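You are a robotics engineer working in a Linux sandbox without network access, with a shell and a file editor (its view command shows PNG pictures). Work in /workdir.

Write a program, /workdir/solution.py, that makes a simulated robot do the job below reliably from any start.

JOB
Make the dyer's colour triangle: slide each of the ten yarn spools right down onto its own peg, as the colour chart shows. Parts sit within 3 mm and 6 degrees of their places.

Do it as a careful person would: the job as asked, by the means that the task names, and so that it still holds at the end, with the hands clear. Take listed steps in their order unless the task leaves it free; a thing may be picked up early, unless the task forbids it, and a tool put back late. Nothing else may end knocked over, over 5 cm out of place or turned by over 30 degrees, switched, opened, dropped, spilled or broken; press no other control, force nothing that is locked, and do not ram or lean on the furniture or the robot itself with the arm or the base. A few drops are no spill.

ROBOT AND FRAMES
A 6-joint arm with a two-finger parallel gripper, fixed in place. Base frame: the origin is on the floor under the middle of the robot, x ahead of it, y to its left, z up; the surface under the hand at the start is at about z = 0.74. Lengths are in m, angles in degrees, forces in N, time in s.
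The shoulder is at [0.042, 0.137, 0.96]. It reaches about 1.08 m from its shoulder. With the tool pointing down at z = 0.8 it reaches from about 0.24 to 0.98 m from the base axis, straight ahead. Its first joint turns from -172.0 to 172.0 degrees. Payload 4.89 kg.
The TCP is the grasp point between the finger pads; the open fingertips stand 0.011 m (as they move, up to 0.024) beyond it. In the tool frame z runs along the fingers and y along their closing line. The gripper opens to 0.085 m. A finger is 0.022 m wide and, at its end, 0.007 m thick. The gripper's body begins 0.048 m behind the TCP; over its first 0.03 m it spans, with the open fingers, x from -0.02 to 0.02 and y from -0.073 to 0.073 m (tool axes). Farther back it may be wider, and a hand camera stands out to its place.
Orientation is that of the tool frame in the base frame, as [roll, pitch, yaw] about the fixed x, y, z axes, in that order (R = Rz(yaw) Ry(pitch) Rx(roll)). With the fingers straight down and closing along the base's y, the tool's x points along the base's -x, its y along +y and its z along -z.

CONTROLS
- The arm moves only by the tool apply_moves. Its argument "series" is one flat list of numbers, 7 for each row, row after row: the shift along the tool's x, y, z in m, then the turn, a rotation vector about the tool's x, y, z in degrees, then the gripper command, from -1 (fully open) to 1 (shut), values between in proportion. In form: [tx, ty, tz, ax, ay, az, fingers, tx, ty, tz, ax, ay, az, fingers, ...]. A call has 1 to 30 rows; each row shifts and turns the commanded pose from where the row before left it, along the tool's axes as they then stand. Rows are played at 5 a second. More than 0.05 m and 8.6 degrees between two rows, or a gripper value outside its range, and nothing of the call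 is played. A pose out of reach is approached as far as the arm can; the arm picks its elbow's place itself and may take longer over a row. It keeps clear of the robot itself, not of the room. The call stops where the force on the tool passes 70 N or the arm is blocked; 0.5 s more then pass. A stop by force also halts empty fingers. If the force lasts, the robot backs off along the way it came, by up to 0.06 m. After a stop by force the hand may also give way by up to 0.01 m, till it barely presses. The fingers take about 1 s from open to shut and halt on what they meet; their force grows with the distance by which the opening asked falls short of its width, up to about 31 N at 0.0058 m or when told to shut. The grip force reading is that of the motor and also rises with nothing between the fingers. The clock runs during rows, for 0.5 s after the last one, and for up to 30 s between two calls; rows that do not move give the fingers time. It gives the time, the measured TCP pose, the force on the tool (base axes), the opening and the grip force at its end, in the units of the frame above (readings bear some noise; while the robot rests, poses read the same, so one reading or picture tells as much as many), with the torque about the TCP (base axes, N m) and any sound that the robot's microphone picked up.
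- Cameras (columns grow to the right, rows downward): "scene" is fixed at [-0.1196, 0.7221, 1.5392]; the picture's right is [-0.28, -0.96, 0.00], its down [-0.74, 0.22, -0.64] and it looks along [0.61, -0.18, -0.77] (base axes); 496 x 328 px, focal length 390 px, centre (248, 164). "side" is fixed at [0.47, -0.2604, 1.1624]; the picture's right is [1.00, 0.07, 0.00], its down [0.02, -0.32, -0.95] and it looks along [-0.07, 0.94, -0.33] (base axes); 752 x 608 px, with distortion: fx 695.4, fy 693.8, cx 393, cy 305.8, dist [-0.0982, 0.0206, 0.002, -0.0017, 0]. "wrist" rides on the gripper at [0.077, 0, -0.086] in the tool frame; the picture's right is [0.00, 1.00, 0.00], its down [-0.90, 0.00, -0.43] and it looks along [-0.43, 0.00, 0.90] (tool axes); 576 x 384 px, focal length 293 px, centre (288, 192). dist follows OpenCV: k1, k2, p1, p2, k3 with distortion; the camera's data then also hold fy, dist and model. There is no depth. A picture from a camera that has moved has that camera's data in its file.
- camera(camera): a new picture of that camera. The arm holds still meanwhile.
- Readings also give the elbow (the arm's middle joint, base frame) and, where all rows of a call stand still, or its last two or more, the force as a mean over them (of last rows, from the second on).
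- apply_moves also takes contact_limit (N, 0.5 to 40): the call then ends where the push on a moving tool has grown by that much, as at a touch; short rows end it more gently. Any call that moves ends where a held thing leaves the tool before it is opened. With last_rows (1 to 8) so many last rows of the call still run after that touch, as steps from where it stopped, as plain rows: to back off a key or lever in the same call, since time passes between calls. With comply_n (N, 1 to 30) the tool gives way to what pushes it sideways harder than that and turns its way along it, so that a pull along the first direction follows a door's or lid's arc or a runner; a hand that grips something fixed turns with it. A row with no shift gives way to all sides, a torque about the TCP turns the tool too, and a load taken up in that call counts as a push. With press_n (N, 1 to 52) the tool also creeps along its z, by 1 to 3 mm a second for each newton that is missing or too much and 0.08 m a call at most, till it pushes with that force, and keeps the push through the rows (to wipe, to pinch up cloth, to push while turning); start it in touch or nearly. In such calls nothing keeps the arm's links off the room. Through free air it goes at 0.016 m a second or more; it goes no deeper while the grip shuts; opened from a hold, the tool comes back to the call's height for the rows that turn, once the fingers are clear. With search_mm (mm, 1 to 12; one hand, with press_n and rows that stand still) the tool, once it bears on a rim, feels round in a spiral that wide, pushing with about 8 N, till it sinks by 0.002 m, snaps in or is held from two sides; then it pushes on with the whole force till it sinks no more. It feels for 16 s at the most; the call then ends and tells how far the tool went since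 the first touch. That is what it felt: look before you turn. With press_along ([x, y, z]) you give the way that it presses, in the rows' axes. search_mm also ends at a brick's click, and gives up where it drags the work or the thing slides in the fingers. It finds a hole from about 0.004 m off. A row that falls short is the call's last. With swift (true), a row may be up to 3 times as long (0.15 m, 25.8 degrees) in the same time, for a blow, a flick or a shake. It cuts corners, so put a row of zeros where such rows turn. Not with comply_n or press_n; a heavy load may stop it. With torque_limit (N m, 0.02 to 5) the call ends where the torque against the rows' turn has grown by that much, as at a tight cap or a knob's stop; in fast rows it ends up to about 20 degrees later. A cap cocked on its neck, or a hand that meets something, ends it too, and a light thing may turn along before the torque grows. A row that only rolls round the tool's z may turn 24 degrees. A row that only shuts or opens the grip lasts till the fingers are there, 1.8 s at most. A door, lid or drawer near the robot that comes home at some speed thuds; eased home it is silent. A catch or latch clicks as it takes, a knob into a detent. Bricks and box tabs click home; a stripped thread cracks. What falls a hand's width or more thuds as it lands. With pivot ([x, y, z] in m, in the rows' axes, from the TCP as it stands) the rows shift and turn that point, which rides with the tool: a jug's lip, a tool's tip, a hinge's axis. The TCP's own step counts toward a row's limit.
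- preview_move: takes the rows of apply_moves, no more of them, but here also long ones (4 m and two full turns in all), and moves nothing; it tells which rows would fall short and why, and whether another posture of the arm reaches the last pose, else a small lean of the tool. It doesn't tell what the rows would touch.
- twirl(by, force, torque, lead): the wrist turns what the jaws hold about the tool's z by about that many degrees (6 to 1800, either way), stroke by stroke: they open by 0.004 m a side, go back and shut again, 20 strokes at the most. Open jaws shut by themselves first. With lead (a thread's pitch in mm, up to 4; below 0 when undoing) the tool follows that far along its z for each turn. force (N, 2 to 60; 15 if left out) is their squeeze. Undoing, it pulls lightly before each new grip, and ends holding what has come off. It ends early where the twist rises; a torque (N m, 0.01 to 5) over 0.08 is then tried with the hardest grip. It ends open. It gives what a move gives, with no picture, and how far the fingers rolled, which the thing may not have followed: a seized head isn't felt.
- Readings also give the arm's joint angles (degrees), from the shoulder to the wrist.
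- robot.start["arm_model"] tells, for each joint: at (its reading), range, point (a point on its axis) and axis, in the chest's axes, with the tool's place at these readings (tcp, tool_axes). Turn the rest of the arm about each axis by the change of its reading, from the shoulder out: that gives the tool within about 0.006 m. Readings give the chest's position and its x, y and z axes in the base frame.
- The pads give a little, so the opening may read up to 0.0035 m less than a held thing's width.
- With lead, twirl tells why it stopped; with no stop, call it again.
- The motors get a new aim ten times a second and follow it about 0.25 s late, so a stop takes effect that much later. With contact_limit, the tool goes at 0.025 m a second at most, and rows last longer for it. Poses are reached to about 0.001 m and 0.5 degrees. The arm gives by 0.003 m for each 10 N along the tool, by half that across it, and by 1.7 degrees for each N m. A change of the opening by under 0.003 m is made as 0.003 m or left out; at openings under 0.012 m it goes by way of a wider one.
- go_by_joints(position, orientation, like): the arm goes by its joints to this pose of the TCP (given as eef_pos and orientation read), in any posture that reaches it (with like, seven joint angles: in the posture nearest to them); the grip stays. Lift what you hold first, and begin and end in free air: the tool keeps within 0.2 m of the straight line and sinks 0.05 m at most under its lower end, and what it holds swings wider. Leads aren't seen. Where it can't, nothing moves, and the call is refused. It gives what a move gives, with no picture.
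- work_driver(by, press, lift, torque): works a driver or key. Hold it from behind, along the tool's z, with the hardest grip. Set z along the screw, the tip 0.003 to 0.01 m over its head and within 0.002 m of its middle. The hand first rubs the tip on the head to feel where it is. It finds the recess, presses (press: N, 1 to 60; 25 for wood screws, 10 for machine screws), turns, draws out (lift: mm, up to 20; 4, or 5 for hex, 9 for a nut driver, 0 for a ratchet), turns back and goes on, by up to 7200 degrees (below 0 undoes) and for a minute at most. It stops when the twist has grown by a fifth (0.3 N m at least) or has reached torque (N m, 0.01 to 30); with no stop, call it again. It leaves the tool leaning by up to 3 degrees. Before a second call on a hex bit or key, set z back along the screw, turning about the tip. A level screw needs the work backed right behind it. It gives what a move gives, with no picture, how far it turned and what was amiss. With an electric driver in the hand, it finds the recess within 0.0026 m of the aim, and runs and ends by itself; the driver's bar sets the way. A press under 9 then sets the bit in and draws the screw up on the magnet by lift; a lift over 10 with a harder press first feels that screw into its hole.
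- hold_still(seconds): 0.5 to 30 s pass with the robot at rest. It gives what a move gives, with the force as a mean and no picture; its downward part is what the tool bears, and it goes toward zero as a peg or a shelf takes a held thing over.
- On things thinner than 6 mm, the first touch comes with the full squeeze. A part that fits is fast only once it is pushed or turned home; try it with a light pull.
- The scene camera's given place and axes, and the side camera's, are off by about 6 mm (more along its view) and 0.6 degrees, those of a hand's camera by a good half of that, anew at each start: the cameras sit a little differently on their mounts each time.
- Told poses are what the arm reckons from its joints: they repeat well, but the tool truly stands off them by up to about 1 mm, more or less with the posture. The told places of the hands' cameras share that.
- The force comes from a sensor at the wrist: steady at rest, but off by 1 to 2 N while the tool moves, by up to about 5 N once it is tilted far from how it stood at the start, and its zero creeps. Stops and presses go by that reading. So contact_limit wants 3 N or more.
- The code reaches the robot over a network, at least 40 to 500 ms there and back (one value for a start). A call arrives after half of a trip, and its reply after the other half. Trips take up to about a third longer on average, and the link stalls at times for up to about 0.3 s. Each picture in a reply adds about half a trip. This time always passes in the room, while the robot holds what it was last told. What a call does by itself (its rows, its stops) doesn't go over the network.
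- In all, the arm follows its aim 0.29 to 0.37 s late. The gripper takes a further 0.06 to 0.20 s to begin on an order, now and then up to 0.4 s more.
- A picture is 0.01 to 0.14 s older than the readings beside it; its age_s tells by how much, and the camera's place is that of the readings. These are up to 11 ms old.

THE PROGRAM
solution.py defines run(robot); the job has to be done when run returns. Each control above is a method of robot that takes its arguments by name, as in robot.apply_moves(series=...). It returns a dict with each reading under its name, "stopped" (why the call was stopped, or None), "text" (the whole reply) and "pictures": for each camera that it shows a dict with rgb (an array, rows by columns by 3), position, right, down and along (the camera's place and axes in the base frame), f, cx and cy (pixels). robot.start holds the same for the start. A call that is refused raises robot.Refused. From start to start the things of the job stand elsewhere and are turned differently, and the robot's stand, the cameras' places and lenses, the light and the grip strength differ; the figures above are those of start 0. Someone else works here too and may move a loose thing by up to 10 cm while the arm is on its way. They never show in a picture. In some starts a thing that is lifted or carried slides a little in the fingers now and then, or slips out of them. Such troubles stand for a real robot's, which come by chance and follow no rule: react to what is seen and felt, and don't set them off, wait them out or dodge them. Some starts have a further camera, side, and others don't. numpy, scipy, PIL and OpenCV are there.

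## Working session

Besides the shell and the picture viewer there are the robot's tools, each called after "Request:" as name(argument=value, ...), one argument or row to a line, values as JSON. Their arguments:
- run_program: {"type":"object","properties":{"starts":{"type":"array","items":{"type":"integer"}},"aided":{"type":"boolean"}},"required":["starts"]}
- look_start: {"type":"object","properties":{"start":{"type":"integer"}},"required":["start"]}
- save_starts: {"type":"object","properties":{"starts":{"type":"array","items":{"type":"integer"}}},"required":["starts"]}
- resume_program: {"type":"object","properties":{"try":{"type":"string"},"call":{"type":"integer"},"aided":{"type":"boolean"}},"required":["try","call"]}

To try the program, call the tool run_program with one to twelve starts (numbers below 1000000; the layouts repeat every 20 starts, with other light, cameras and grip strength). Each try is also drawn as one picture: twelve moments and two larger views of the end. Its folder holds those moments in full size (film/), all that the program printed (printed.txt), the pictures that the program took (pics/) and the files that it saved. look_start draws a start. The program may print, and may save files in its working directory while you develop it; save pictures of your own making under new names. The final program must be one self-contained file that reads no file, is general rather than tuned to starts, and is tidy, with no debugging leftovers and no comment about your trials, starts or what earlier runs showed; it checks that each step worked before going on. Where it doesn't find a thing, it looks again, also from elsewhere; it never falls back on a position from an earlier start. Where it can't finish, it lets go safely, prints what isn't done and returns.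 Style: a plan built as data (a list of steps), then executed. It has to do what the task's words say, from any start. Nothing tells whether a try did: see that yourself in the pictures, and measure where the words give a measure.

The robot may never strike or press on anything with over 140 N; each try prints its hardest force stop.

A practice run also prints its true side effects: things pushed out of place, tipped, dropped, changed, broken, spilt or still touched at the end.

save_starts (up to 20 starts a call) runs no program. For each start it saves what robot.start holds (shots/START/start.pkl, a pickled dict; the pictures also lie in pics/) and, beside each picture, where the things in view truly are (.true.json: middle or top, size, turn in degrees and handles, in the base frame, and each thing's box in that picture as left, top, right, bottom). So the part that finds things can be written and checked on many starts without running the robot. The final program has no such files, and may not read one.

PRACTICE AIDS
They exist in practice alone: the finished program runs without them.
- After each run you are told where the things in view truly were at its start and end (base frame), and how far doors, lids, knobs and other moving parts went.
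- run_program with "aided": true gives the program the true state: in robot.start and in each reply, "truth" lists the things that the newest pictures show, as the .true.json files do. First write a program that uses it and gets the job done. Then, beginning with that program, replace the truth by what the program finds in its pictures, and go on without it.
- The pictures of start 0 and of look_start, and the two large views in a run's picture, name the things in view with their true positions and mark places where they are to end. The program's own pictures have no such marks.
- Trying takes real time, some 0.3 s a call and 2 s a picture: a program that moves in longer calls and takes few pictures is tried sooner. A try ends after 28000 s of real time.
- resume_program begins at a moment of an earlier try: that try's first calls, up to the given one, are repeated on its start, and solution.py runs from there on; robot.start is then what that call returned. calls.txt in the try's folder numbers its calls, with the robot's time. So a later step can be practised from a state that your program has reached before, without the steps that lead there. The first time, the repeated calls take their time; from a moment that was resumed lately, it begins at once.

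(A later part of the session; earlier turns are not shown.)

```bash
cd /workdir && sed -n 900,1400p src/main.py; cat src/debug.py src/drop.py build.sh
```

```text
    def find_board(self):
        self.world = World()
        for place in self.board_places():
            for _ in range(2):
                view = self.look_from_high(place)
                board = view and self.board_in(view, place)
                if board and np.linalg.norm((board.origin - place)[:2]) < .06:
                    self.white = white_of(view, board)
                    return self.calibrate(view, board)
                if view is None:
                    break
                score, guess = board_guesses(view, place[2], place, .5, .006)[0]
                if score < .6:
                    break
                place = guess.origin
        raise Trouble("the peg board was not found")

    def calibrate(self, first, board):
        """Finds the wrist camera's true seat from views of the board from several sides."""
        z = TABLE_Z + MAT_THICKNESS + BOARD_THICKNESS
        nothing = np.zeros(first.pale.shape, bool)
        sightings = [(first, board, nothing)]
        for turn, tilt in ((-90, 0), (0, 20), (90, 0), (0, -20)):
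            view = self.look_from_high(np.r_[board.x, board.y, z], turn, .33, tilt)
            if view:
                seen, agreement = fit_board(view, board, nothing, (12, 9, 6, 4, 2), 100)
                if agreement > .5:
                    sightings.append((view, seen, nothing))
        if len(sightings) < 4:
            raise Trouble("the board was not seen from enough sides")
        trim, board, disagreement = fit_trim(sightings, z)
        if disagreement > .0025:
            raise Trouble("the views of the board disagree")
        self.trim, self.world.board = trim, board

    def move_board(self, board):
        """Enters the board's new place; the spools on it go along."""
        old = self.world.board
        for colour, spool in self.world.spools.items():
            if spool.upright and abs(spool.foot[2] - old.z) < .002:
                self.world.spools[colour] = standing(board.to_base(old.to_local(spool.foot)))
        self.world.board = board

    def track_board(self, view):
        """Refines the board's place in a close picture; False if it is not where it was."""
        hidden = self.world.hidden(view)
        if self.held:
            hidden |= view.silhouette(self.arm.pose.carry(self.held).hull(), 6)
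        board, agreement = fit_board(view, self.world.board, hidden)
        if agreement > .7:
            self.move_board(board)
        return agreement > .7

    def survey(self):
        """Looks over the whole work place: the board, the mat, the chart and the spools."""
        world = self.world
        for turn in (0, 50, -50):
            view = self.look_from_high(world.board.origin, turn)
            board = view and self.board_in(view, world.board.origin)
            if board:
                break
        else:
            raise Trouble("the peg board is not in view")
        self.move_board(board)
        world.mat = world.mat or find_mat(view, board)
        discs, chart = find_chart(view, board, world.levels[2])
        if discs < 4.5 and not world.chart:
            scene = View(self.robot.camera(camera="scene")["pictures"]["scene"], white=self.white)
            discs, chart = find_chart(scene, board, world.levels[2])
        if discs >= 4.5:
            world.chart = chart
        self.note_all(view)

    def note_all(self, view):
        """Enters the upright spools of a picture from high above, and looks for the others by their yarn."""
        world = self.world
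        seen = world.note_cores(view, self.holding)
        for colour in COLOURS:
            if colour in seen or colour == self.holding or world.seated(colour):
                continue
            spool = self.spot(view, colour)
            if spool:
                world.spools[colour] = spool

    # ---- finding one spool

    def spot(self, view, colour):
        """A spool of this colour that rests on its side or end anywhere in one picture, or None."""
        unknown = self.world.lookalikes(view, colour)
        best, best_overlap = None, .55
        for point in yarn_patches(view, colour, unknown, self.world.levels[1] + SPOOL_RADIUS):
            if np.linalg.norm(point - self.world.board.origin) > .8:
                continue
            z = self.world.floor(point) + SPOOL_RADIUS
            point = view.on_level(view.project(point), z)
            outline = Outline(view, colour, unknown, point)
            guesses = [np.r_[point[:2], angle] for angle in range(0, 180, 30)]
            spool, overlap = fit_outlines([outline], guesses, lambda q: loose_spool([*q[:2], z, q[2], 0]), (.004, .004, 15))
            if overlap > best_overlap:
                best, best_overlap = spool, overlap
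        return best

    def search(self, colour):
        """Looks for a spool from high above, then from all round the work place."""
        world = self.world
        world.spools.pop(colour, None)
        self.survey()
        places = [world.mat.to_base(offset) for offset in ((.35, 0), (-.35, 0))]
        places += [place - .22 * unit(world.mat.origin * [1, 1, 0]) for place in places + [world.mat.origin]]
        looks = [(world.board.origin, 45, .33), (world.board.origin, -45, .33)] + [(place, 0, .45) for place in places]
        for place, turn, distance in looks:
            if colour in world.spools:
                return
            view = self.look_from_high(place, turn, distance)
            if view:
                self.note_all(view)
        if colour not in world.spools:
            raise Trouble(f"the {colour} spool was not found")

    def measure_loose(self, colour, point):
        """Measures a spool that lies or leans near a point, by its outline from three sides."""
        views = [self.look_at(point, .22, 14)]
        self.world.note_cores(views[0], colour)
        guess = self.spot(views[0], colour)
        if not guess:
            return None
        self.world.spools[colour] = guess
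        views += [self.look_at(guess.centre, .21, 23, turn) for turn in (-55, 55)]
        outlines = [Outline(view, colour, self.world.lookalikes(view, colour), guess.centre) for view in views]
        guesses = [np.r_[guess.centre + UP * up, bearing(guess.axis) + turn, rise] for up in (0, .012)
                   for turn in range(0, 360, 45) for rise in (0, 35, 70)]
        spool, overlap = fit_outlines(outlines, guesses, loose_spool, (.003, .003, .003, 10, 10))
        z = self.world.floor(spool.centre) + SPOOL_RADIUS
        flat, flat_overlap = fit_outlines(outlines, [np.r_[spool.centre[:2], bearing(spool.axis)]],
                                          lambda q: loose_spool([*q[:2], z, q[2], 0]), (.002, .002, 5))
        return None if overlap < .75 else flat if flat_overlap > overlap - .04 else spool

    # ---- taking hold

    def grasps(self, colour, spool):
        """Poses that take the spool with room round the hand, best first."""
        lean = np.degrees(np.arccos(min(1., spool.axis[2])))
        if lean < 4:
            options = [(Pose(spool.top - UP * GRIP_DEPTH, heading, tilt), abs(heading - bearing(spool.centre)) / 90 - tilt / 4)
                       for tilt in (0, -10, -20, -32) for heading in self.headings(spool.centre, 45 if tilt else 150)]
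        else:
            options = []
            for heading in (bearing(spool.axis), bearing(spool.axis) + 180):
                along = np.degrees(np.arctan2(spool.axis @ level(heading), spool.axis[2]))
                for tilt in (along, -40, -36, -20, 0, 20, 40, 50, 54):
                    pose = Pose(spool.centre, heading, tilt)
                    after = tilt_to_stand(pose.take(spool))
                    reach_in = -.012 if abs(after) < 20 else -.006
                    pose = posed(np.array([0, 0, -reach_in]), spool.centre, heading, tilt)
                    lowest = self.world.floor_gap(pose.to_base(hand_points(2 * SPOOL_RADIUS)))
                    cost = 0 if abs(after) < 20 else 3 if TILT_RANGE[0] <= after <= TILT_RANGE[1] else 9
                    if TILT_RANGE[0] <= tilt <= TILT_RANGE[1] and lowest > -.008:
                        options.append((pose.raised(max(0, .003 - lowest)), cost + abs(tilt) / 60))
        ranked = []
        for pose, cost in options:
            for opening in (OPENING, OPENING - .008):
                room = self.world.room(pose, opening, colour)
                if room > 0 and abs(wrap(pose.heading - bearing(pose.position))) < 160:
                    ranked.append((cost + 600 * max(0, .008 - room) + 100 * (OPENING - opening), pose, opening))
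        return [(pose, opening) for _, pose, opening in sorted(ranked, key=lambda entry: entry[0])]

    def hover(self, colour, spool):
        """Brings the open hand over the best grasp; returns that grasp."""
        self.world.spools[colour] = spool
        tried = Counter()
        for grasp, opening in self.grasps(colour, spool):
            tried[grasp.tilt] += 1
            if tried[grasp.tilt] > 4:
                continue
            self.arm.opening = opening
            above = grasp.raised(max(.05, self.world.board.z + .096 - grasp.position[2]))
            stops = self.route(above)
            if stops and self.arm.reaches(stops + [grasp]):
                self.go(*stops)
                return grasp
        raise Trouble(f"there is no room to take the {colour} spool")

    def stands(self, view, colour):
        """Whether the spool under the hand stands squarely on the surface there, by its bore's size and its outline."""
        pose, spool = self.arm.pose, self.world.spools[colour]
        seen, clear, _ = fit_gripped(view, pose, pose.take(spool))
        return clear and abs(pose.carry(seen).top[2] - spool.top[2]) < .02 and self.overlap(view, colour, spool) > .75

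    def overlap(self, view, colour, spool):
        return Outline(view, colour, self.world.lookalikes(view, colour), spool.centre).overlap(spool)

    def approach(self, colour):
        """Measures the spool from close by and ends over it: (spool, grasp), or None if it sits on its peg."""
        world = self.world
        for _ in range(5):
            if colour not in world.spools:
                self.search(colour)
            guess = world.spools[colour]
            if guess.upright:
                grasp = self.hover(colour, guess)
                view = self.look()
                if colour in world.note_cores(view):
                    spool = world.spools[colour]
                    grasp = replace(grasp, position=spool.top - UP * GRIP_DEPTH)
                    if world.seated(colour):
                        return None
                    if np.linalg.norm(spool.centre - guess.centre) > .015 or self.room(grasp, colour) <= 0:
                        continue
                    if self.stands(view, colour):
                        return spool, grasp
                elif not self.spot(view, colour):
                    del world.spools[colour]
                    continue
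            if spool := self.measure_loose(colour, guess.centre):
                grasp = self.hover(colour, spool)
                if self.overlap(self.look(), colour, spool) > .55:
                    return spool, grasp
            del world.spools[colour]
        raise Trouble(f"the {colour} spool could not be measured")

    def take(self, colour, spool, grasp):
        """Goes down round the spool and, if it is still there, shuts the fingers."""
        above = replace(grasp, position=np.r_[grasp.position[:2], self.arm.aim.position[2]])
        self.go(above, grasp.raised(.04))
        there = self.arm.go(grasp, contact_limit=5) and self.overlap(self.look(), colour, spool) > .5
        opening = self.arm.opening
        if there:
            self.arm.set_fingers(0)
        if not self.arm.holds:
            self.arm.set_fingers(opening)
            self.arm.go(above)
            raise Trouble(f"the {colour} spool was not between the fingers")
        held = self.arm.pose.take(spool)
        self.holding, self.held = colour, Spool(held.centre * [1, 0, 1], unit(held.axis * [1, 0, 1]))
        del self.world.spools[colour]

    def let_go(self):
        """Opens the fingers where the spool stands and lifts the hand off it."""
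        colour, spool = self.holding, self.arm.pose.carry(self.held)
        self.holding = self.held = None
        self.world.spools[colour] = spool
        roomy = self.world.room(self.arm.aim, OPENING, colour) > .003
        self.arm.set_fingers(OPENING if roomy else OPENING - .008)
        self.go(self.arm.aim.raised(.063))

    # ---- setting down and threading

    def measure_held(self, view):
        """Measures how the spool sits in the fingers; False if that can't be made out."""
        pose, colour = self.arm.pose, self.holding
        fits = [fit_gripped(view, pose, self.held)]
        outline = Outline(view, colour, self.world.lookalikes(view, colour), pose.carry(self.held).centre)
        if not all(fits[0][1:]):
            guesses = [(x, z, .03 * np.radians(swing)) for x in (-.005, 0, .005) for z in (0, .006, .012, .018, .024)
                       for swing in range(-30, 31, 15)]
            rough, _ = fit_outlines([outline], guesses, lambda q: pose.carry(gripped_spool([q[0], 0, *q[1:]])),
                                    (.002, .002, .003))
            fits.append(fit_gripped(view, pose, pose.take(rough)))
        held, bore, rim = max(fits, key=lambda fit: fit[1:])
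        if bore and (rim or outline.overlap(pose.carry(held)) > .75):
            self.held = held
            return True
        return False

    def set_down(self):
        """Puts the held spool on a free part of the mat: upright if the hand can lean so far, else on its side."""
        world, held = self.world, self.held
        tilt = tilt_to_stand(held)
        upright = TILT_RANGE[0] - 4 <= tilt <= TILT_RANGE[1] + 4
        tilt = np.clip(tilt, *TILT_RANGE) if upright else tilt - 90 * np.sign(tilt)
        rest = SPOOL_LENGTH / 2 if upright else SPOOL_RADIUS
        spots = [world.mat.to_base([x, y, rest]) for x in np.arange(-.3, .301, .03) for y in np.arange(-.12, .121, .03)]
        spots = [spot for spot in spots if world.gap(spot[None]) > .05 and np.linalg.norm(spot[:2]) < .86
                 and outside(BOARD_OUTLINE, world.board.to_local(spot)) > .05]
        spots.sort(key=lambda spot: np.linalg.norm(spot - self.arm.aim.position))

        def places():
            for margin in (.02, .008):
                for spot in spots:
                    for heading in self.headings(spot, 150, 30):
                        pose = posed(held.centre, spot, heading, tilt)
                        again = posed(np.array([0, 0, .006]), spot + UP * .002, heading, 50)
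                        if (world.room(pose.raised(.002), OPENING) > margin
                                and (upright or world.room(again, OPENING) > margin)):
                            yield pose.raised(.015)
        self.travel(islice(places(), 20), lambda goal: [goal.raised(-.015)])
        self.arm.go(self.arm.aim.raised(-.025), contact_limit=4)
        self.check_grip()
        self.let_go()

    def over_peg(self, colour, heading, height, ahead=0.):
        """The pose that holds the spool upright with its foot so high over the board at its peg."""
        foot = peg_foot(self.world.board, colour) + UP * height + level(heading) * ahead
        return posed(self.held.foot, foot, heading, tilt_to_stand(self.held))

    def thread(self, colour):
        """Slides the held spool down its peg; False if it has to be taken afresh."""
        world, surveyed, missed = self.world, False, False
        for _ in range(5):
            if abs(tilt_to_stand(self.held)) > 22:
                return False
            headings = self.headings(peg_foot(world.board, colour))
            rooms = {heading: world.room(self.over_peg(colour, heading, 0), OPENING) for heading in headings}
            headings = sorted((heading for heading in headings if rooms[heading] > 0), key=lambda h: -min(rooms[h], .005))
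            if not headings:
                return False
            heading = self.travel(self.over_peg(colour, heading, .062, .012) for heading in headings).heading
            view = self.look()
            world.note_cores(view, colour)
            if not self.measure_held(view) or abs(tilt_to_stand(self.held)) > 22 or world.in_way(colour):
                return False
            if not self.track_board(view) and not surveyed:
                self.survey()
                surveyed = True
                continue
            surveyed = False
            self.go(self.over_peg(colour, heading, .058), self.over_peg(colour, heading, PEG_HEIGHT + .012))
            if self.unmoved(self.look()):
                if self.slide_down(colour, heading, feel=missed):
                    return True
                missed = True
            self.go(self.arm.aim.raised(max(.005, .062 - self.foot_height())))
        return False

    def unmoved(self, view):
        """Whether the held spool's bore still shows where it was measured."""
        pose = self.arm.pose
        held, clear, _ = fit_gripped(view, pose, self.held)
        now, before = (view.project(pose.carry(spool).top) for spool in (held, self.held))
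        return clear and np.linalg.norm(now - before) < 2.5

    def foot_height(self):
        self.check_grip()
        return self.arm.pose.carry(self.held).foot[2] - self.world.board.z

    def slide_down(self, colour, heading, feel):
        """Lowers the spool from just over its peg until it stands on the board.
        A first stop is often only the peg's bevel; feeling round is for a spool that stays on the peg's top."""
        self.arm.go(self.over_peg(colour, heading, -.005), contact_limit=6)
        for _ in range(2):
            before = self.foot_height()
            if before < .003:
                return True
            self.arm.go(self.arm.aim.raised(-before - .005), contact_limit=9)
            if self.foot_height() > before - .002:
                break
        if feel and abs(self.foot_height() - PEG_HEIGHT) < .003:
            self.arm.feel_in()
        return self.foot_height() < .003

    # ---- the steps of the plan

    def place(self, colour):
        """Brings one spool onto its peg."""
        for _ in range(4):
            for other in self.world.in_way(colour):
                if found := self.approach(other):
                    self.take(other, *found)
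                    self.set_down()
            found = self.approach(colour)
            if not found:
                return
            self.take(colour, *found)
            if self.thread(colour):
                self.let_go()
                if colour in self.world.note_cores(self.look()) and self.world.seated(colour):
                    return
            else:
                self.set_down()
        raise Trouble(f"the {colour} spool does not go onto its peg")

    def inspect(self):
        """The colours that two slanting pictures do not both show right down on their pegs."""
        self.survey()
        good = dict.fromkeys(COLOURS, 0)
        for turn in (-35, 35, 0):
            view = self.look_at(self.world.board.origin, .35, 11, turn, (-18, -30, 0))
            self.track_board(view)
            for colour in self.world.note_cores(view):
                good[colour] += self.world.seated(colour)
            if min(good.values()) >= 2:
                break
        return [colour for colour in COLOURS if good[colour] < 2]

    def recover(self):
        """After trouble: frees the hand and takes a fresh look."""
        if self.holding:
            self.set_down()
        self.arm.opening = OPENING
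        if self.world.board:
            self.survey()

    def withdraw(self):
        if self.holding:
            self.arm.go(self.arm.aim.raised(-.3), contact_limit=4)
            self.holding = self.held = None
            self.arm.set_fingers(OPENING)
        self.arm.go(self.arm.aim.raised(max(0, TABLE_Z + .3 - self.arm.aim.position[2])))


def attempt(dyer, action, arguments, tries=4):
    """Runs one step, with a fresh look after each trouble: (whether it worked, its result)."""
    for count in range(tries):
        try:
            if count:
                dyer.recover()
            return True, getattr(dyer, action)(*arguments)
        except (Trouble, dyer.robot.Refused) as trouble:
            print(f"{' '.join((action, *arguments))}: {trouble}")
    return False, None


def placing_steps(world, colours):
    """Upright spools first, and of these the ones for the far pegs first; then a last look."""
    def rank(colour):
        upright = colour in world.spools and world.spools[colour].upright
        return not upright, -np.linalg.norm(peg_foot(world.board, colour)[:2])
    return [("place", colour) for colour in sorted(colours, key=rank)] + [("inspect",)]


def run(robot):
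    dyer = Dyer(robot)
    plan = [("find_board",), ("survey",)]
    undone, rounds = list(COLOURS), 3
    while plan:
        action, *arguments = plan.pop(0)
        worked, result = attempt(dyer, action, arguments)
        if action == "inspect" and worked:
            undone = result
        if action == "find_board" and not worked:
            break
        if not plan and undone and rounds and dyer.world.mat:
            plan, rounds = placing_steps(dyer.world, undone), rounds - 1
    dyer.withdraw()
    print(f"Not done: {', '.join(undone)} not seen on their pegs." if undone else "All ten spools sit on their pegs.")


# ======== development logging (not part of the final program)
import pickle as _pk, traceback as _tb
_LOG, _TXT, _CAP = [], [], 650
class _Cap(Exception): pass
_print = print
def _say(*a): _TXT.append(f"[{len(_LOG)}] " + " ".join(str(x) for x in a))
def print(*a): _say("PRINT", *a); _print(f"[{len(_LOG)}]", *a)
def _mm(v): return np.round(np.asarray(v, float) * 1000, 1).tolist()
class _Rec:
    def __init__(s, r): s.r, s.start, s.Refused = r, r.start, r.Refused; s.truth = {}; s.note(r.start)
    def note(s, rep):
        for t in rep.get("truth") or []: s.truth[t["name"].split()[0] if "spool" in t["name"] else t["name"]] = t
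    def __getattr__(s, name):
        def call(**kw):
            rep = getattr(s.r, name)(**kw)
            _LOG.append((name, kw, {k: (v if k != "pictures" else {c: {a: b for a, b in p.items() if a != "rgb"} for c, p in v.items()}) for k, v in rep.items()}))
            s.note(rep)
            if rep.get("clock", 0) > _CAP: raise _Cap()
            if rep.get("stopped") and "as much as was asked" not in rep["stopped"]: _say("STOP", rep["stopped"], rep.get("eef_pos"), rep.get("grip_width"))
            if name == "preview_move" and "short" in rep["text"]: _say("preview", rep["text"][:160])
            if name == "apply_moves" and any(w in rep["text"] for w in ("sound", "thud", "heard", "microphone")): _say("SOUND", rep["text"].splitlines()[-1], rep.get("sound"))
            return rep
        return call
def _wrap(owner, name, show):
    f = getattr(owner, name) if owner else globals()[name]
    def g(*a, **k):
        r = f(*a, **k)
        try: _say(name, show(r, *a, **k))
        except Exception as e: _say(name, "logerr", repr(e))
        return r
    setattr(owner, name, g) if owner else globals().__setitem__(name, g)
def _sp(s): return None if s is None else (_mm(s.centre), np.round(s.axis, 2).tolist())
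def _tr(d, c):
    t = d.robot.truth.get(c); return t and (t["centre"], t["tilt"], t["yaw"])
def _held(h): return _mm(h.centre), round(tilt_to_stand(h), 1)
def _trheld(d):
    t = d.robot.truth.get(d.holding); return t and (_mm((np.array(t["centre"]) - d.arm.pose.position) @ d.arm.pose.axes), t["tilt"])
_wrap(None, "fit_trim", lambda r, *a: (len(a[0]), _mm(r[0][:3]), np.degrees(r[0][3:]).round(2).tolist(), _mm(r[1].origin), round(r[1].yaw, 2), _mm(r[2])))
_wrap(None, "fit_board", lambda r, *a: (_mm(r[0].origin), round(r[0].yaw, 2), round(float(r[1]), 2)))
_wrap(None, "fit_gripped", lambda r, *a: (_held(r[0]), bool(r[1]), bool(r[2])))
_wrap(None, "fit_outlines", lambda r, *a: (len(a[0]), _sp(r[0]), round(float(r[1]), 2)))
_wrap(Dyer, "overlap", lambda r, *a: round(float(r), 2))
_wrap(Dyer, "stands", lambda r, *a: bool(r))
_wrap(Dyer, "unmoved", lambda r, *a: bool(r))
_wrap(Arm, "feel_in", lambda r, *a: "FEEL")
_wrap(None, "find_chart", lambda r, *a: (round(r[0], 1), _mm(r[1].origin), r[1].yaw))
_wrap(None, "find_mat", lambda r, *a: (_mm(r.origin), r.yaw))
_wrap(Dyer, "survey", lambda r, d: sorted(set(COLOURS) - set(d.world.spools)))
_wrap(Dyer, "approach", lambda r, d, c: (c, r and (_sp(r[0]), round(wrap(r[1].heading - bearing(r[1].position))), round(r[1].tilt)), "true", _tr(d, c)))
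_wrap(Dyer, "take", lambda r, d, c, *a: (c, _held(d.held), d.arm.reading["grip_width"], d.arm.reading["clock"]))
_wrap(Dyer, "measure_held", lambda r, d, v: (bool(r), _held(d.held), "true", _trheld(d)))
_wrap(Dyer, "slide_down", lambda r, d, c, *a: (c, bool(r), "foot", _mm(d.arm.pose.carry(d.held).foot - peg_foot(d.world.board, c)), d.arm.reading["force"], "BAD" * (not r)))
_wrap(Dyer, "set_down", lambda r, d: (_mm(d.arm.aim.position), round(d.arm.aim.tilt)))
_wrap(Dyer, "inspect", lambda r, d: (r, {c[:3]: _mm(np.linalg.norm(s.foot - peg_foot(d.world.board, c))) for c, s in d.world.spools.items()}))
_run = run
def run(robot):
    try: _run(_Rec(robot))
    except _Cap: print('CAP')
    except Exception: _say(_tb.format_exc()); raise
    finally:
        _pk.dump((_LOG, {k: v for k, v in robot.start.items() if k != "pictures"}), open("log.pkl", "wb")); open("log.txt", "w").write("\n".join(_TXT).replace("np.float64", "") + "\n")


# ======== practice only: lets go of the spool at random moments, to try the recovery
_rng = np.random.default_rng()
_drops = [0]
_CAP = 1000
_play = Arm.play
def _dropping(self, rows, goal, **guards):
    if self.holds and _drops[0] < 4 and not guards and len(rows) > 1 and _rng.random() < .22:
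        _drops[0] += 1
        k = int(_rng.integers(len(rows) // 3, len(rows)))
        rows = [list(r) for r in rows[:k + 2]]
        for r in rows[max(0, k - 1):]: r[6] = -.1
        self.read(self.robot.apply_moves(series=np.ravel(rows + [[0, 0, 0, 0, 0, 0, -.1]]).tolist()))
        self.read(self.robot.apply_moves(series=[0, 0, 0, 0, 0, 0, 1]))
        self.aim = self.pose
        print("DROP at", _mm(self.aim.position))
        return False
    return _play(self, rows, goal, **guards)
Arm.play = _dropping
#!/bin/bash
cd /workdir
if [ "$1" = final ]; then cp src/main.py solution.py; else cat src/main.py src/debug.py $1 > solution.py; fi
python3 -c "import solution" && wc -l solution.py
```

```bash
cd /workdir && ./build.sh && cat tmp/ck.py tmp/rl.py tmp/mg.py && ls; ls runs 2>/dev/null | head -30
```

```text
1398 solution.py
"""summary of runs: python3 tmp/ck.py 009"""
import sys,glob,re
for d in sorted(glob.glob(f'/workdir/runs/{sys.argv[1]}_*'),key=lambda d:int(d.split('start')[-1])):
    try: L=open(d+'/log.txt').read().splitlines()
    except Exception: print(d,'no log'); continue
    print('==',d.split('/')[-1], 'takes',sum('] take' in l for l in L),'previews short',sum('] preview' in l for l in L))
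    for l in L:
        if any(w in l for w in ('PRINT','BAD','FEEL','STOP','SOUND','unmoved False','stands False','set_down','fit_trim','logerr','Error','measure_held (False')) or ('] survey' in l and '[]' not in l): print('   ',l[:190])
"""load a run: calls with pictures, poses, truth"""
import pickle, glob, json, re, sys, os
import numpy as np, cv2
sys.path.insert(0,'/workdir/src')
import main as M
from main import *
class Run:
    def __init__(s, d):
        s.d=d; s.L,s.S=pickle.load(open(d+'/log.pkl','rb'))
        files=sorted((f for f in glob.glob(d+'/pics/*.png') if int(os.path.basename(f).split('_')[0])>0), key=lambda f:int(os.path.basename(f).split('_')[0]))
        cams=[i+1 for i,(n,k,r) in enumerate(s.L) if n=='camera']
        s.file=dict(zip(cams,files))
        s.txt=open(d+'/log.txt').read().splitlines()
        s.trim=np.zeros(6); s.white=np.array([1.05,1,.95]); s.board=None
        for l in s.txt:
            m=re.match(r'\[\d+\] fit_trim (.*)',l)
            if m:
                t=eval(m.group(1)); s.trim=np.r_[np.array(t[1])/1000,np.radians(t[2])]; s.board=Frame(*np.array(t[3])/1000,t[4]); break
        c=[i for i in cams if 'wrist' in s.L[i-1][2]['pictures']][0]
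        if s.board: s.white=white_of(s.view(c),s.board)
    def view(s,i):
        n,k,r=s.L[i-1]; p=dict(r['pictures'][k['camera']]); p['rgb']=cv2.imread(s.file[i])[...,::-1]
        j=json.load(open(s.file[i][:-3]+'json')); assert np.allclose(j['position'],p['position'],atol=2e-4),(i,s.file[i])
        return View(p,s.trim if k['camera']=='wrist' else np.zeros(6),s.white)
    def reading(s,i):
        for n,k,r in s.L[i-1::-1]:
            if 'eef_pos' in r: return r
        return s.S
    def pose(s,i):
        a=Arm.__new__(Arm); a.read(s.reading(i)); return a.pose
    def truth(s,i):
        T={}
        for n,k,r in s.L[:i]:
            for t in r.get('truth') or []:
                if 'spool' in t['name'] or 'board' in t['name']: T[t['name'].split()[0]]=t
        return T
    def lines(s,key):
        for l in s.txt:
            m=re.match(r'\[(\d+)\] '+key+r' (.*)',l)
            if m:
                try: yield int(m.group(1)), eval(m.group(2))
                except Exception: yield int(m.group(1)), m.group(2)
def crop(view, centre, half, k, marks=()):
    u,v=np.int32(np.round(centre)); img=cv2.copyMakeBorder(np.uint8(view.rgb)[...,::-1],400,400,400,400,0)[v-half+400:v+half+400,u-half+400:u+half+400]
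    img=cv2.resize(img,None,fx=k,fy=k,interpolation=cv2.INTER_CUBIC)
    for pts,col in marks:
        for p in pts: cv2.circle(img,tuple(int(x) for x in np.round((p-[u-half,v-half]+.5)*k-.5)),1,col,-1)
    return img
import sys,cv2,numpy as np
def montage(files,out,cols=3,w=576,h=384):
    ims=[]
    for f in files:
        im=cv2.imread(f) if isinstance(f,str) else f
        im=cv2.resize(im,(w,h),interpolation=cv2.INTER_AREA)
        if isinstance(f,str): cv2.putText(im,f.split('/')[-1][:-4],(5,16),0,0.5,(0,255,0),1)
        ims.append(im)
    while len(ims)%cols: ims.append(np.zeros_like(ims[0]))
    cv2.imwrite(out,np.vstack([np.hstack(ims[i:i+cols]) for i in range(0,len(ims),cols)]))
if __name__=='__main__': montage(sys.argv[3:],sys.argv[1],int(sys.argv[2]))
build.sh
pics
runs
shots
solution.py
src
start0
tmp
002_start4
003_start2
006_start2
007_start0
007_start3
008_start0
008_start3
009_start1
009_start10
009_start13
009_start19
009_start2
009_start20
009_start4
009_start5
010_start11
010_start12
010_start6
010_start7
010_start8
010_start9
```

Request:
run_program(
  starts=[114,115,116,117,118,108,109,111,112],
  aided=false,
)

```text
start 114: the program ran to its end; ended at 293 s after 206 calls; force stops 0; side effects: none; picture: runs/011_start114/film.png
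truly, at the start (base frame, m): triangle peg board middle [0.536, 0.558, 0.776], turned -45.0 degrees; yellow yarn spool middle [0.713, 0.323, 0.772], turned -70.0 degrees; gold yarn spool middle [0.27, 0.728, 0.772], turned 36.0 degrees; green yarn spool middle [0.752, 0.371, 0.772], turned -4.0 degrees; orange yarn spool middle [0.438, 0.759, 0.772], turned -53.0 degrees; brown yarn spool middle [0.738, 0.484, 0.772], turned 82.0 degrees; teal yarn spool middle [0.37, 0.692, 0.772], turned 5.0 degrees; red yarn spool middle [0.612, 0.336, 0.772], turned -40.0 degrees; pink yarn spool middle [0.354, 0.764, 0.772], turned 69.0 degrees; purple yarn spool middle [0.315, 0.633, 0.772], turned 135.0 degrees; blue yarn spool middle [0.679, 0.41, 0.772], turned 34.0 degrees; blue tie-dyed t-shirt middle [0.938, 0.154, 0.772], its own corners (two of the hem, then the upper outer ends) [[0.99, 0.213, 0.741], [0.946, 0.156, 0.741], [0.833, 0.188, 0.741], [1.031, 0.138, 0.741]], the middle of its top edge [0.863, 0.11, 0.745], 20% lying open
truly, at the end (base frame, m): triangle peg board middle [0.538, 0.558, 0.776], turned -45.0 degrees; yellow yarn spool middle [0.599, 0.619, 0.79], turned -48.0 degrees; gold yarn spool middle [0.537, 0.603, 0.79], turned 14.0 degrees; green yarn spool middle [0.583, 0.557, 0.79], turned 14.0 degrees; orange yarn spool middle [0.476, 0.586, 0.79], turned -61.0 degrees; brown yarn spool middle [0.521, 0.541, 0.79], turned 95.0 degrees; teal yarn spool middle [0.566, 0.495, 0.79], turned -28.0 degrees; red yarn spool middle [0.414, 0.569, 0.79], turned -15.0 degrees; pink yarn spool middle [0.459, 0.524, 0.79], turned 52.0 degrees; purple yarn spool middle [0.504, 0.479, 0.79], turned 115.0 degrees; blue yarn spool middle [0.55, 0.434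, 0.79], turned 41.0 degrees; black work board middle [0.534, 0.555, 0.744], turned -45.0 degrees; standing colour chart middle [0.725, 0.746, 0.873], turned -45.0 degrees
[93] place teal: the teal spool was not between the fingers
[206] All ten spools sit on their pegs.

start 115: the program ran to its end; ended at 243 s after 190 calls; force stops 0; side effects: none; picture: runs/011_start115/film.png
truly, at the start (base frame, m): triangle peg board middle [0.624, -0.035, 0.776], turned -90.0 degrees; yellow yarn spool middle [0.554, -0.305, 0.772], turned -158.0 degrees; gold yarn spool middle [0.494, 0.363, 0.763], turned 157.0 degrees; green yarn spool middle [0.675, -0.32, 0.772], turned 26.0 degrees; orange yarn spool middle [0.702, 0.161, 0.772], turned 70.0 degrees; brown yarn spool middle [0.693, -0.23, 0.772], turned -150.0 degrees; teal yarn spool middle [0.62, 0.17, 0.772], turned 164.0 degrees; red yarn spool middle [0.52, -0.245, 0.772], turned -85.0 degrees; pink yarn spool middle [0.734, 0.231, 0.772], turned 120.0 degrees; purple yarn spool middle [0.52, 0.175, 0.772], turned 90.0 degrees; blue yarn spool middle [0.62, -0.24, 0.772], turned -11.0 degrees; black work board middle [0.62, -0.035, 0.744], turned -90.0 degrees; standing colour chart middle [0.895, -0.052, 0.873], turned -90.0 degrees
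truly, at the end (base frame, m): triangle peg board middle [0.624, -0.035, 0.776], turned -90.0 degrees; yellow yarn spool middle [0.711, -0.036, 0.79], turned -133.0 degrees; gold yarn spool middle [0.656, -0.003, 0.79], turned 120.0 degrees; green yarn spool middle [0.656, -0.067, 0.79], turned 46.0 degrees; orange yarn spool middle [0.6, 0.029, 0.79], turned 60.0 degrees; brown yarn spool middle [0.6, -0.035, 0.79], turned -135.0 degrees; teal yarn spool middle [0.6, -0.099, 0.79], turned 139.0 degrees; red yarn spool middle [0.545, 0.061, 0.79], turned -54.0 degrees; pink yarn spool middle [0.545, -0.003, 0.79], turned 102.0 degrees; purple yarn spool middle [0.545, -0.067, 0.79], turned 65.0 degrees; blue yarn spool middle [0.545, -0.131, 0.79], turned -3.0 degrees; black work board middle [0.62, -0.035, 0.744], turned -90.0 degrees; standing colour chart middle [0.895, -0.052, 0.873], turned -90.0 degrees
[190] All ten spools sit on their pegs.

start 116: the program ran to its end; ended at 294 s after 212 calls; force stops 0; side effects: none; picture: runs/011_start116/film.png
truly, at the start (base frame, m): triangle peg board middle [0.572, 0.451, 0.776], turned -45.0 degrees; yellow yarn spool middle [0.727, 0.221, 0.772], turned -92.0 degrees; gold yarn spool middle [0.301, 0.631, 0.772], turned -40.0 degrees; green yarn spool middle [0.81, 0.286, 0.772], turned 71.0 degrees; orange yarn spool middle [0.478, 0.639, 0.772], turned 162.0 degrees; brown yarn spool middle [0.757, 0.396, 0.772], turned 108.0 degrees; teal yarn spool middle [0.4, 0.602, 0.772], turned -31.0 degrees; red yarn spool middle [0.647, 0.23, 0.772], turned -40.0 degrees; pink yarn spool middle [0.465, 0.711, 0.772], turned 173.0 degrees; purple yarn spool middle [0.35, 0.527,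 0.772], turned 135.0 degrees; blue yarn spool middle [0.74, 0.322, 0.772], turned -11.0 degrees; black work board middle [0.569, 0.449, 0.744], turned -45.0 degrees
truly, at the end (base frame, m): triangle peg board middle [0.57, 0.451, 0.776], turned -45.0 degrees; yellow yarn spool middle [0.631, 0.512, 0.79], turned -69.0 degrees; gold yarn spool middle [0.569, 0.495, 0.79], turned -68.0 degrees; green yarn spool middle [0.614, 0.45, 0.79], turned 88.0 degrees; orange yarn spool middle [0.507, 0.478, 0.79], turned 152.0 degrees; brown yarn spool middle [0.552, 0.433, 0.79], turned 118.0 degrees; teal yarn spool middle [0.598, 0.388, 0.79], turned -44.0 degrees; red yarn spool middle [0.445, 0.461, 0.79], turned -21.0 degrees; pink yarn spool middle [0.491, 0.416, 0.79], turned 156.0 degrees; purple yarn spool middle [0.536, 0.371, 0.79], turned 114.0 degrees; blue yarn spool middle [0.581, 0.326, 0.79], turned -6.0 degrees; black work board middle [0.569, 0.449, 0.744], turned -45.0 degrees; standing colour chart middle [0.76, 0.64, 0.873], turned -45.0 degrees
[75] place teal: the teal spool was not between the fingers
[212] All ten spools sit on their pegs.

start 117: the program ran to its end; ended at 228 s after 210 calls; force stops 0; side effects: none; picture: runs/011_start117/film.png
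truly, at the start (base frame, m): triangle peg board middle [0.572, 0.381, 0.776], turned -45.0 degrees; yellow yarn spool middle [0.735, 0.134, 0.772], turned -3.0 degrees; gold yarn spool middle [0.3, 0.529, 0.772], turned 120.0 degrees; green yarn spool middle [0.78, 0.206, 0.772], turned -123.0 degrees; orange yarn spool middle [0.505, 0.594, 0.772], turned 141.0 degrees; brown yarn spool middle [0.782, 0.331, 0.772], turned -124.0 degrees; teal yarn spool middle [0.408, 0.491, 0.772], turned -73.0 degrees; red yarn spool middle [0.647, 0.159, 0.772], turned -40.0 degrees; pink yarn spool middle [0.372, 0.602, 0.772], turned 156.0 degrees; purple yarn spool middle [0.35, 0.456, 0.772], turned 135.0 degrees; blue yarn spool middle [0.711, 0.218, 0.772], turned 84.0 degrees; black work board middle [0.569, 0.378, 0.744], turned -45.0 degrees
truly, at the end (base frame, m): triangle peg board middle [0.57, 0.38, 0.776], turned -45.0 degrees; yellow yarn spool middle [0.631, 0.441, 0.79], turned 39.0 degrees; gold yarn spool middle [0.57, 0.424, 0.79], turned 98.0 degrees; green yarn spool middle [0.615, 0.379, 0.79], turned -114.0 degrees; orange yarn spool middle [0.508, 0.407, 0.79], turned 130.0 degrees; brown yarn spool middle [0.553, 0.362, 0.79], turned -112.0 degrees; teal yarn spool middle [0.598, 0.317, 0.79], turned -94.0 degrees; red yarn spool middle [0.446, 0.391, 0.79], turned 0.0 degrees; pink yarn spool middle [0.491, 0.346, 0.79], turned 134.0 degrees; purple yarn spool middle [0.537, 0.3, 0.79], turned 112.0 degrees; blue yarn spool middle [0.582, 0.256, 0.79], turned 91.0 degrees; black work board middle [0.569, 0.378, 0.744], turned -45.0 degrees; standing colour chart middle [0.76, 0.569, 0.873], turned -45.0 degrees
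[26] place yellow: the yellow spool was not between the fingers
[210] All ten spools sit on their pegs.

start 118: the program ran to its end; ended at 235 s after 189 calls; force stops 0; side effects: none; picture: runs/011_start118/film.png
truly, at the start (base frame, m): triangle peg board middle [0.501, 0.522, 0.776], turned -45.0 degrees; yellow yarn spool middle [0.668, 0.305, 0.772], turned 146.0 degrees; gold yarn spool middle [0.226, 0.707, 0.772], turned -59.0 degrees; green yarn spool middle [0.739, 0.357, 0.772], turned 71.0 degrees; orange yarn spool middle [0.445, 0.707, 0.772], turned -77.0 degrees; brown yarn spool middle [0.731, 0.447, 0.772], turned 123.0 degrees; teal yarn spool middle [0.368, 0.643, 0.772], turned -131.0 degrees; red yarn spool middle [0.576, 0.301, 0.772], turned -40.0 degrees; pink yarn spool middle [0.402, 0.746, 0.772], turned 106.0 degrees; purple yarn spool middle [0.279, 0.598, 0.772], turned 135.0 degrees; blue yarn spool middle [0.629, 0.367, 0.772], turned -122.0 degrees
truly, at the end (base frame, m): triangle peg board middle [0.502, 0.523, 0.776], turned -45.0 degrees; yellow yarn spool middle [0.563, 0.585, 0.79], turned 168.0 degrees; gold yarn spool middle [0.501, 0.568, 0.79], turned -83.0 degrees; green yarn spool middle [0.547, 0.523, 0.79], turned 89.0 degrees; orange yarn spool middle [0.439, 0.552, 0.79], turned -114.0 degrees; brown yarn spool middle [0.485, 0.506, 0.79], turned 138.0 degrees; teal yarn spool middle [0.53, 0.461, 0.79], turned -150.0 degrees; red yarn spool middle [0.377, 0.535, 0.79], turned -13.0 degrees; pink yarn spool middle [0.423, 0.49, 0.79], turned 94.0 degrees; purple yarn spool middle [0.468, 0.445, 0.79], turned 113.0 degrees; blue yarn spool middle [0.513, 0.399, 0.79],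 turned -114.0 degrees; black work board middle [0.499, 0.52, 0.744], turned -45.0 degrees; standing colour chart middle [0.703, 0.706, 0.873], turned -45.0 degrees
[189] All ten spools sit on their pegs.

start 108: the program ran to its end; ended at 310 s after 204 calls; force stops 0; side effects: none; picture: runs/011_start108/film.png
truly, at the start (base frame, m): triangle peg board middle [0.466, 0.487, 0.776], turned -45.0 degrees; yellow yarn spool middle [0.623, 0.265, 0.772], turned -39.0 degrees; gold yarn spool middle [0.211, 0.659, 0.772], turned 7.0 degrees; green yarn spool middle [0.704, 0.322, 0.772], turned 71.0 degrees; orange yarn spool middle [0.407, 0.699, 0.772], turned -24.0 degrees; brown yarn spool middle [0.651, 0.431, 0.772], turned 108.0 degrees; teal yarn spool middle [0.294, 0.619, 0.772], turned 60.0 degrees; red yarn spool middle [0.541, 0.265, 0.772], turned -40.0 degrees; pink yarn spool middle [0.33, 0.767, 0.772], turned 127.0 degrees; purple yarn spool middle [0.248, 0.579, 0.772], turned -130.0 degrees; blue yarn spool middle [0.608, 0.339, 0.772], turned 34.0 degrees; black work board middle [0.463, 0.484, 0.744], turned -45.0 degrees
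truly, at the end (base frame, m): triangle peg board middle [0.466, 0.489, 0.776], turned -45.0 degrees; yellow yarn spool middle [0.527, 0.55, 0.79], turned 22.0 degrees; gold yarn spool middle [0.466, 0.534, 0.79], turned -16.0 degrees; green yarn spool middle [0.511, 0.488, 0.79], turned 90.0 degrees; orange yarn spool middle [0.404, 0.517, 0.79], turned -31.0 degrees; brown yarn spool middle [0.449, 0.472, 0.79], turned 121.0 degrees; teal yarn spool middle [0.495, 0.426, 0.79], turned 38.0 degrees; red yarn spool middle [0.342, 0.5, 0.79], turned -11.0 degrees; pink yarn spool middle [0.388, 0.455, 0.79], turned 110.0 degrees; purple yarn spool middle [0.433, 0.41, 0.79], turned -154.0 degrees; blue yarn spool middle [0.478, 0.365, 0.79], turned 42.0 degrees; black work board middle [0.463, 0.484, 0.744], turned -45.0 degrees; standing colour chart middle [0.654, 0.675, 0.873], turned -45.0 degrees
[26] place yellow: the yellow spool was not between the fingers
[204] All ten spools sit on their pegs.

start 109: the program ran to its end; ended at 228 s after 188 calls; force stops 0; side effects: none; picture: runs/011_start109/film.png
truly, at the start (base frame, m): triangle peg board middle [0.466, 0.487, 0.776], turned -45.0 degrees; yellow yarn spool middle [0.629, 0.24, 0.772], turned -3.0 degrees; gold yarn spool middle [0.219, 0.651, 0.772], turned 172.0 degrees; green yarn spool middle [0.704, 0.322, 0.772], turned 71.0 degrees; orange yarn spool middle [0.386, 0.701, 0.772], turned -137.0 degrees; brown yarn spool middle [0.68, 0.376, 0.772], turned -148.0 degrees; teal yarn spool middle [0.318, 0.629, 0.772], turned -151.0 degrees; red yarn spool middle [0.568, 0.269, 0.772], turned -111.0 degrees; pink yarn spool middle [0.336, 0.732, 0.772], turned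 -161.0 degrees; purple yarn spool middle [0.244, 0.562, 0.772], turned 135.0 degrees; blue yarn spool middle [0.608, 0.339, 0.772], turned 34.0 degrees
truly, at the end (base frame, m): triangle peg board middle [0.466, 0.487, 0.776], turned -45.0 degrees; yellow yarn spool middle [0.526, 0.548, 0.79], turned 22.0 degrees; gold yarn spool middle [0.465, 0.531, 0.79], turned 150.0 degrees; green yarn spool middle [0.511, 0.486, 0.79], turned 115.0 degrees; orange yarn spool middle [0.403, 0.515, 0.79], turned -176.0 degrees; brown yarn spool middle [0.449, 0.469, 0.79], turned -131.0 degrees; teal yarn spool middle [0.494, 0.424, 0.79], turned -175.0 degrees; red yarn spool middle [0.342, 0.498, 0.79], turned -81.0 degrees; pink yarn spool middle [0.386, 0.453, 0.79], turned -176.0 degrees; purple yarn spool middle [0.432, 0.408, 0.79], turned 113.0 degrees; blue yarn spool middle [0.477, 0.362, 0.79], turned 42.0 degrees; black work board middle [0.463, 0.484, 0.744], turned -45.0 degrees; standing colour chart middle [0.654, 0.675, 0.873], turned -45.0 degrees
[188] All ten spools sit on their pegs.

start 111: the program ran to its end; ended at 226 s after 198 calls; force stops 0; side effects: none; picture: runs/011_start111/film.png
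truly, at the start (base frame, m): triangle peg board middle [0.536, 0.487, 0.776], turned -45.0 degrees; yellow yarn spool middle [0.7, 0.24, 0.772], turned -3.0 degrees; gold yarn spool middle [0.167, 0.711, 0.763], turned -98.0 degrees; green yarn spool middle [0.774, 0.322, 0.772], turned 71.0 degrees; orange yarn spool middle [0.481, 0.672, 0.772], turned -77.0 degrees; brown yarn spool middle [0.738, 0.393, 0.772], turned 38.0 degrees; teal yarn spool middle [0.389, 0.629, 0.772], turned -151.0 degrees; red yarn spool middle [0.612, 0.265, 0.772], turned -40.0 degrees; pink yarn spool middle [0.342, 0.708, 0.772], turned 0.0 degrees; purple yarn spool middle [0.327, 0.542, 0.772], turned -49.0 degrees; blue yarn spool middle [0.663, 0.337, 0.772], turned 0.0 degrees
truly, at the end (base frame, m): triangle peg board middle [0.537, 0.488, 0.776], turned -45.0 degrees; yellow yarn spool middle [0.598, 0.549, 0.79], turned 11.0 degrees; gold yarn spool middle [0.537, 0.533, 0.79], turned -131.0 degrees; green yarn spool middle [0.582, 0.487, 0.79], turned 88.0 degrees; orange yarn spool middle [0.475, 0.516, 0.79], turned -84.0 degrees; brown yarn spool middle [0.52, 0.471, 0.79], turned 51.0 degrees; teal yarn spool middle [0.565, 0.426, 0.79], turned -173.0 degrees; red yarn spool middle [0.413, 0.499, 0.79], turned -13.0 degrees; pink yarn spool middle [0.458, 0.454, 0.79], turned -25.0 degrees; purple yarn spool middle [0.503, 0.409, 0.79], turned -68.0 degrees; blue yarn spool middle [0.549, 0.364, 0.79], turned 6.0 degrees; black work board middle [0.534, 0.484, 0.744], turned -45.0 degrees; standing colour chart middle [0.725, 0.675, 0.873], turned -45.0 degrees
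[198] All ten spools sit on their pegs.

start 112: the program ran to its end; ended at 209 s after 191 calls; force stops 0; side effects: none; picture: runs/011_start112/film.png
truly, at the start (base frame, m): triangle peg board middle [0.624, 0.015, 0.776], turned -90.0 degrees; yellow yarn spool middle [0.565, -0.275, 0.772], turned -48.0 degrees; gold yarn spool middle [0.551, 0.33, 0.772], turned -144.0 degrees; green yarn spool middle [0.699, -0.277, 0.772], turned -158.0 degrees; orange yarn spool middle [0.722, 0.243, 0.772], turned -76.0 degrees; brown yarn spool middle [0.715, -0.155, 0.772], turned 63.0 degrees; teal yarn spool middle [0.615, 0.235, 0.772], turned 83.0 degrees; red yarn spool middle [0.536, -0.188, 0.772], turned -152.0 degrees; pink yarn spool middle [0.649, 0.306, 0.772], turned -15.0 degrees; purple yarn spool middle [0.52, 0.225, 0.772], turned 90.0 degrees; blue yarn spool middle [0.62, -0.19, 0.772], turned -11.0 degrees; black work board middle [0.62, 0.015, 0.744], turned -90.0 degrees; standing colour chart middle [0.89, 0.015, 0.873], turned -90.0 degrees
truly, at the end (base frame, m): triangle peg board middle [0.624, 0.015, 0.776], turned -90.0 degrees; yellow yarn spool middle [0.71, 0.015, 0.79], turned -21.0 degrees; gold yarn spool middle [0.655, 0.047, 0.79], turned -172.0 degrees; green yarn spool middle [0.654, -0.017, 0.79], turned -138.0 degrees; orange yarn spool middle [0.6, 0.079, 0.79], turned -87.0 degrees; brown yarn spool middle [0.6, 0.015, 0.79], turned 76.0 degrees; teal yarn spool middle [0.6, -0.049, 0.79], turned 58.0 degrees; red yarn spool middle [0.544, 0.111, 0.79], turned -121.0 degrees; pink yarn spool middle [0.544, 0.047, 0.79], turned -34.0 degrees; purple yarn spool middle [0.544, -0.017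, 0.79], turned 66.0 degrees; blue yarn spool middle [0.544, -0.081, 0.79], turned -3.0 degrees; black work board middle [0.62, 0.015, 0.744], turned -90.0 degrees; standing colour chart middle [0.89, 0.015, 0.873], turned -90.0 degrees
[191] All ten spools sit on their pegs.
```

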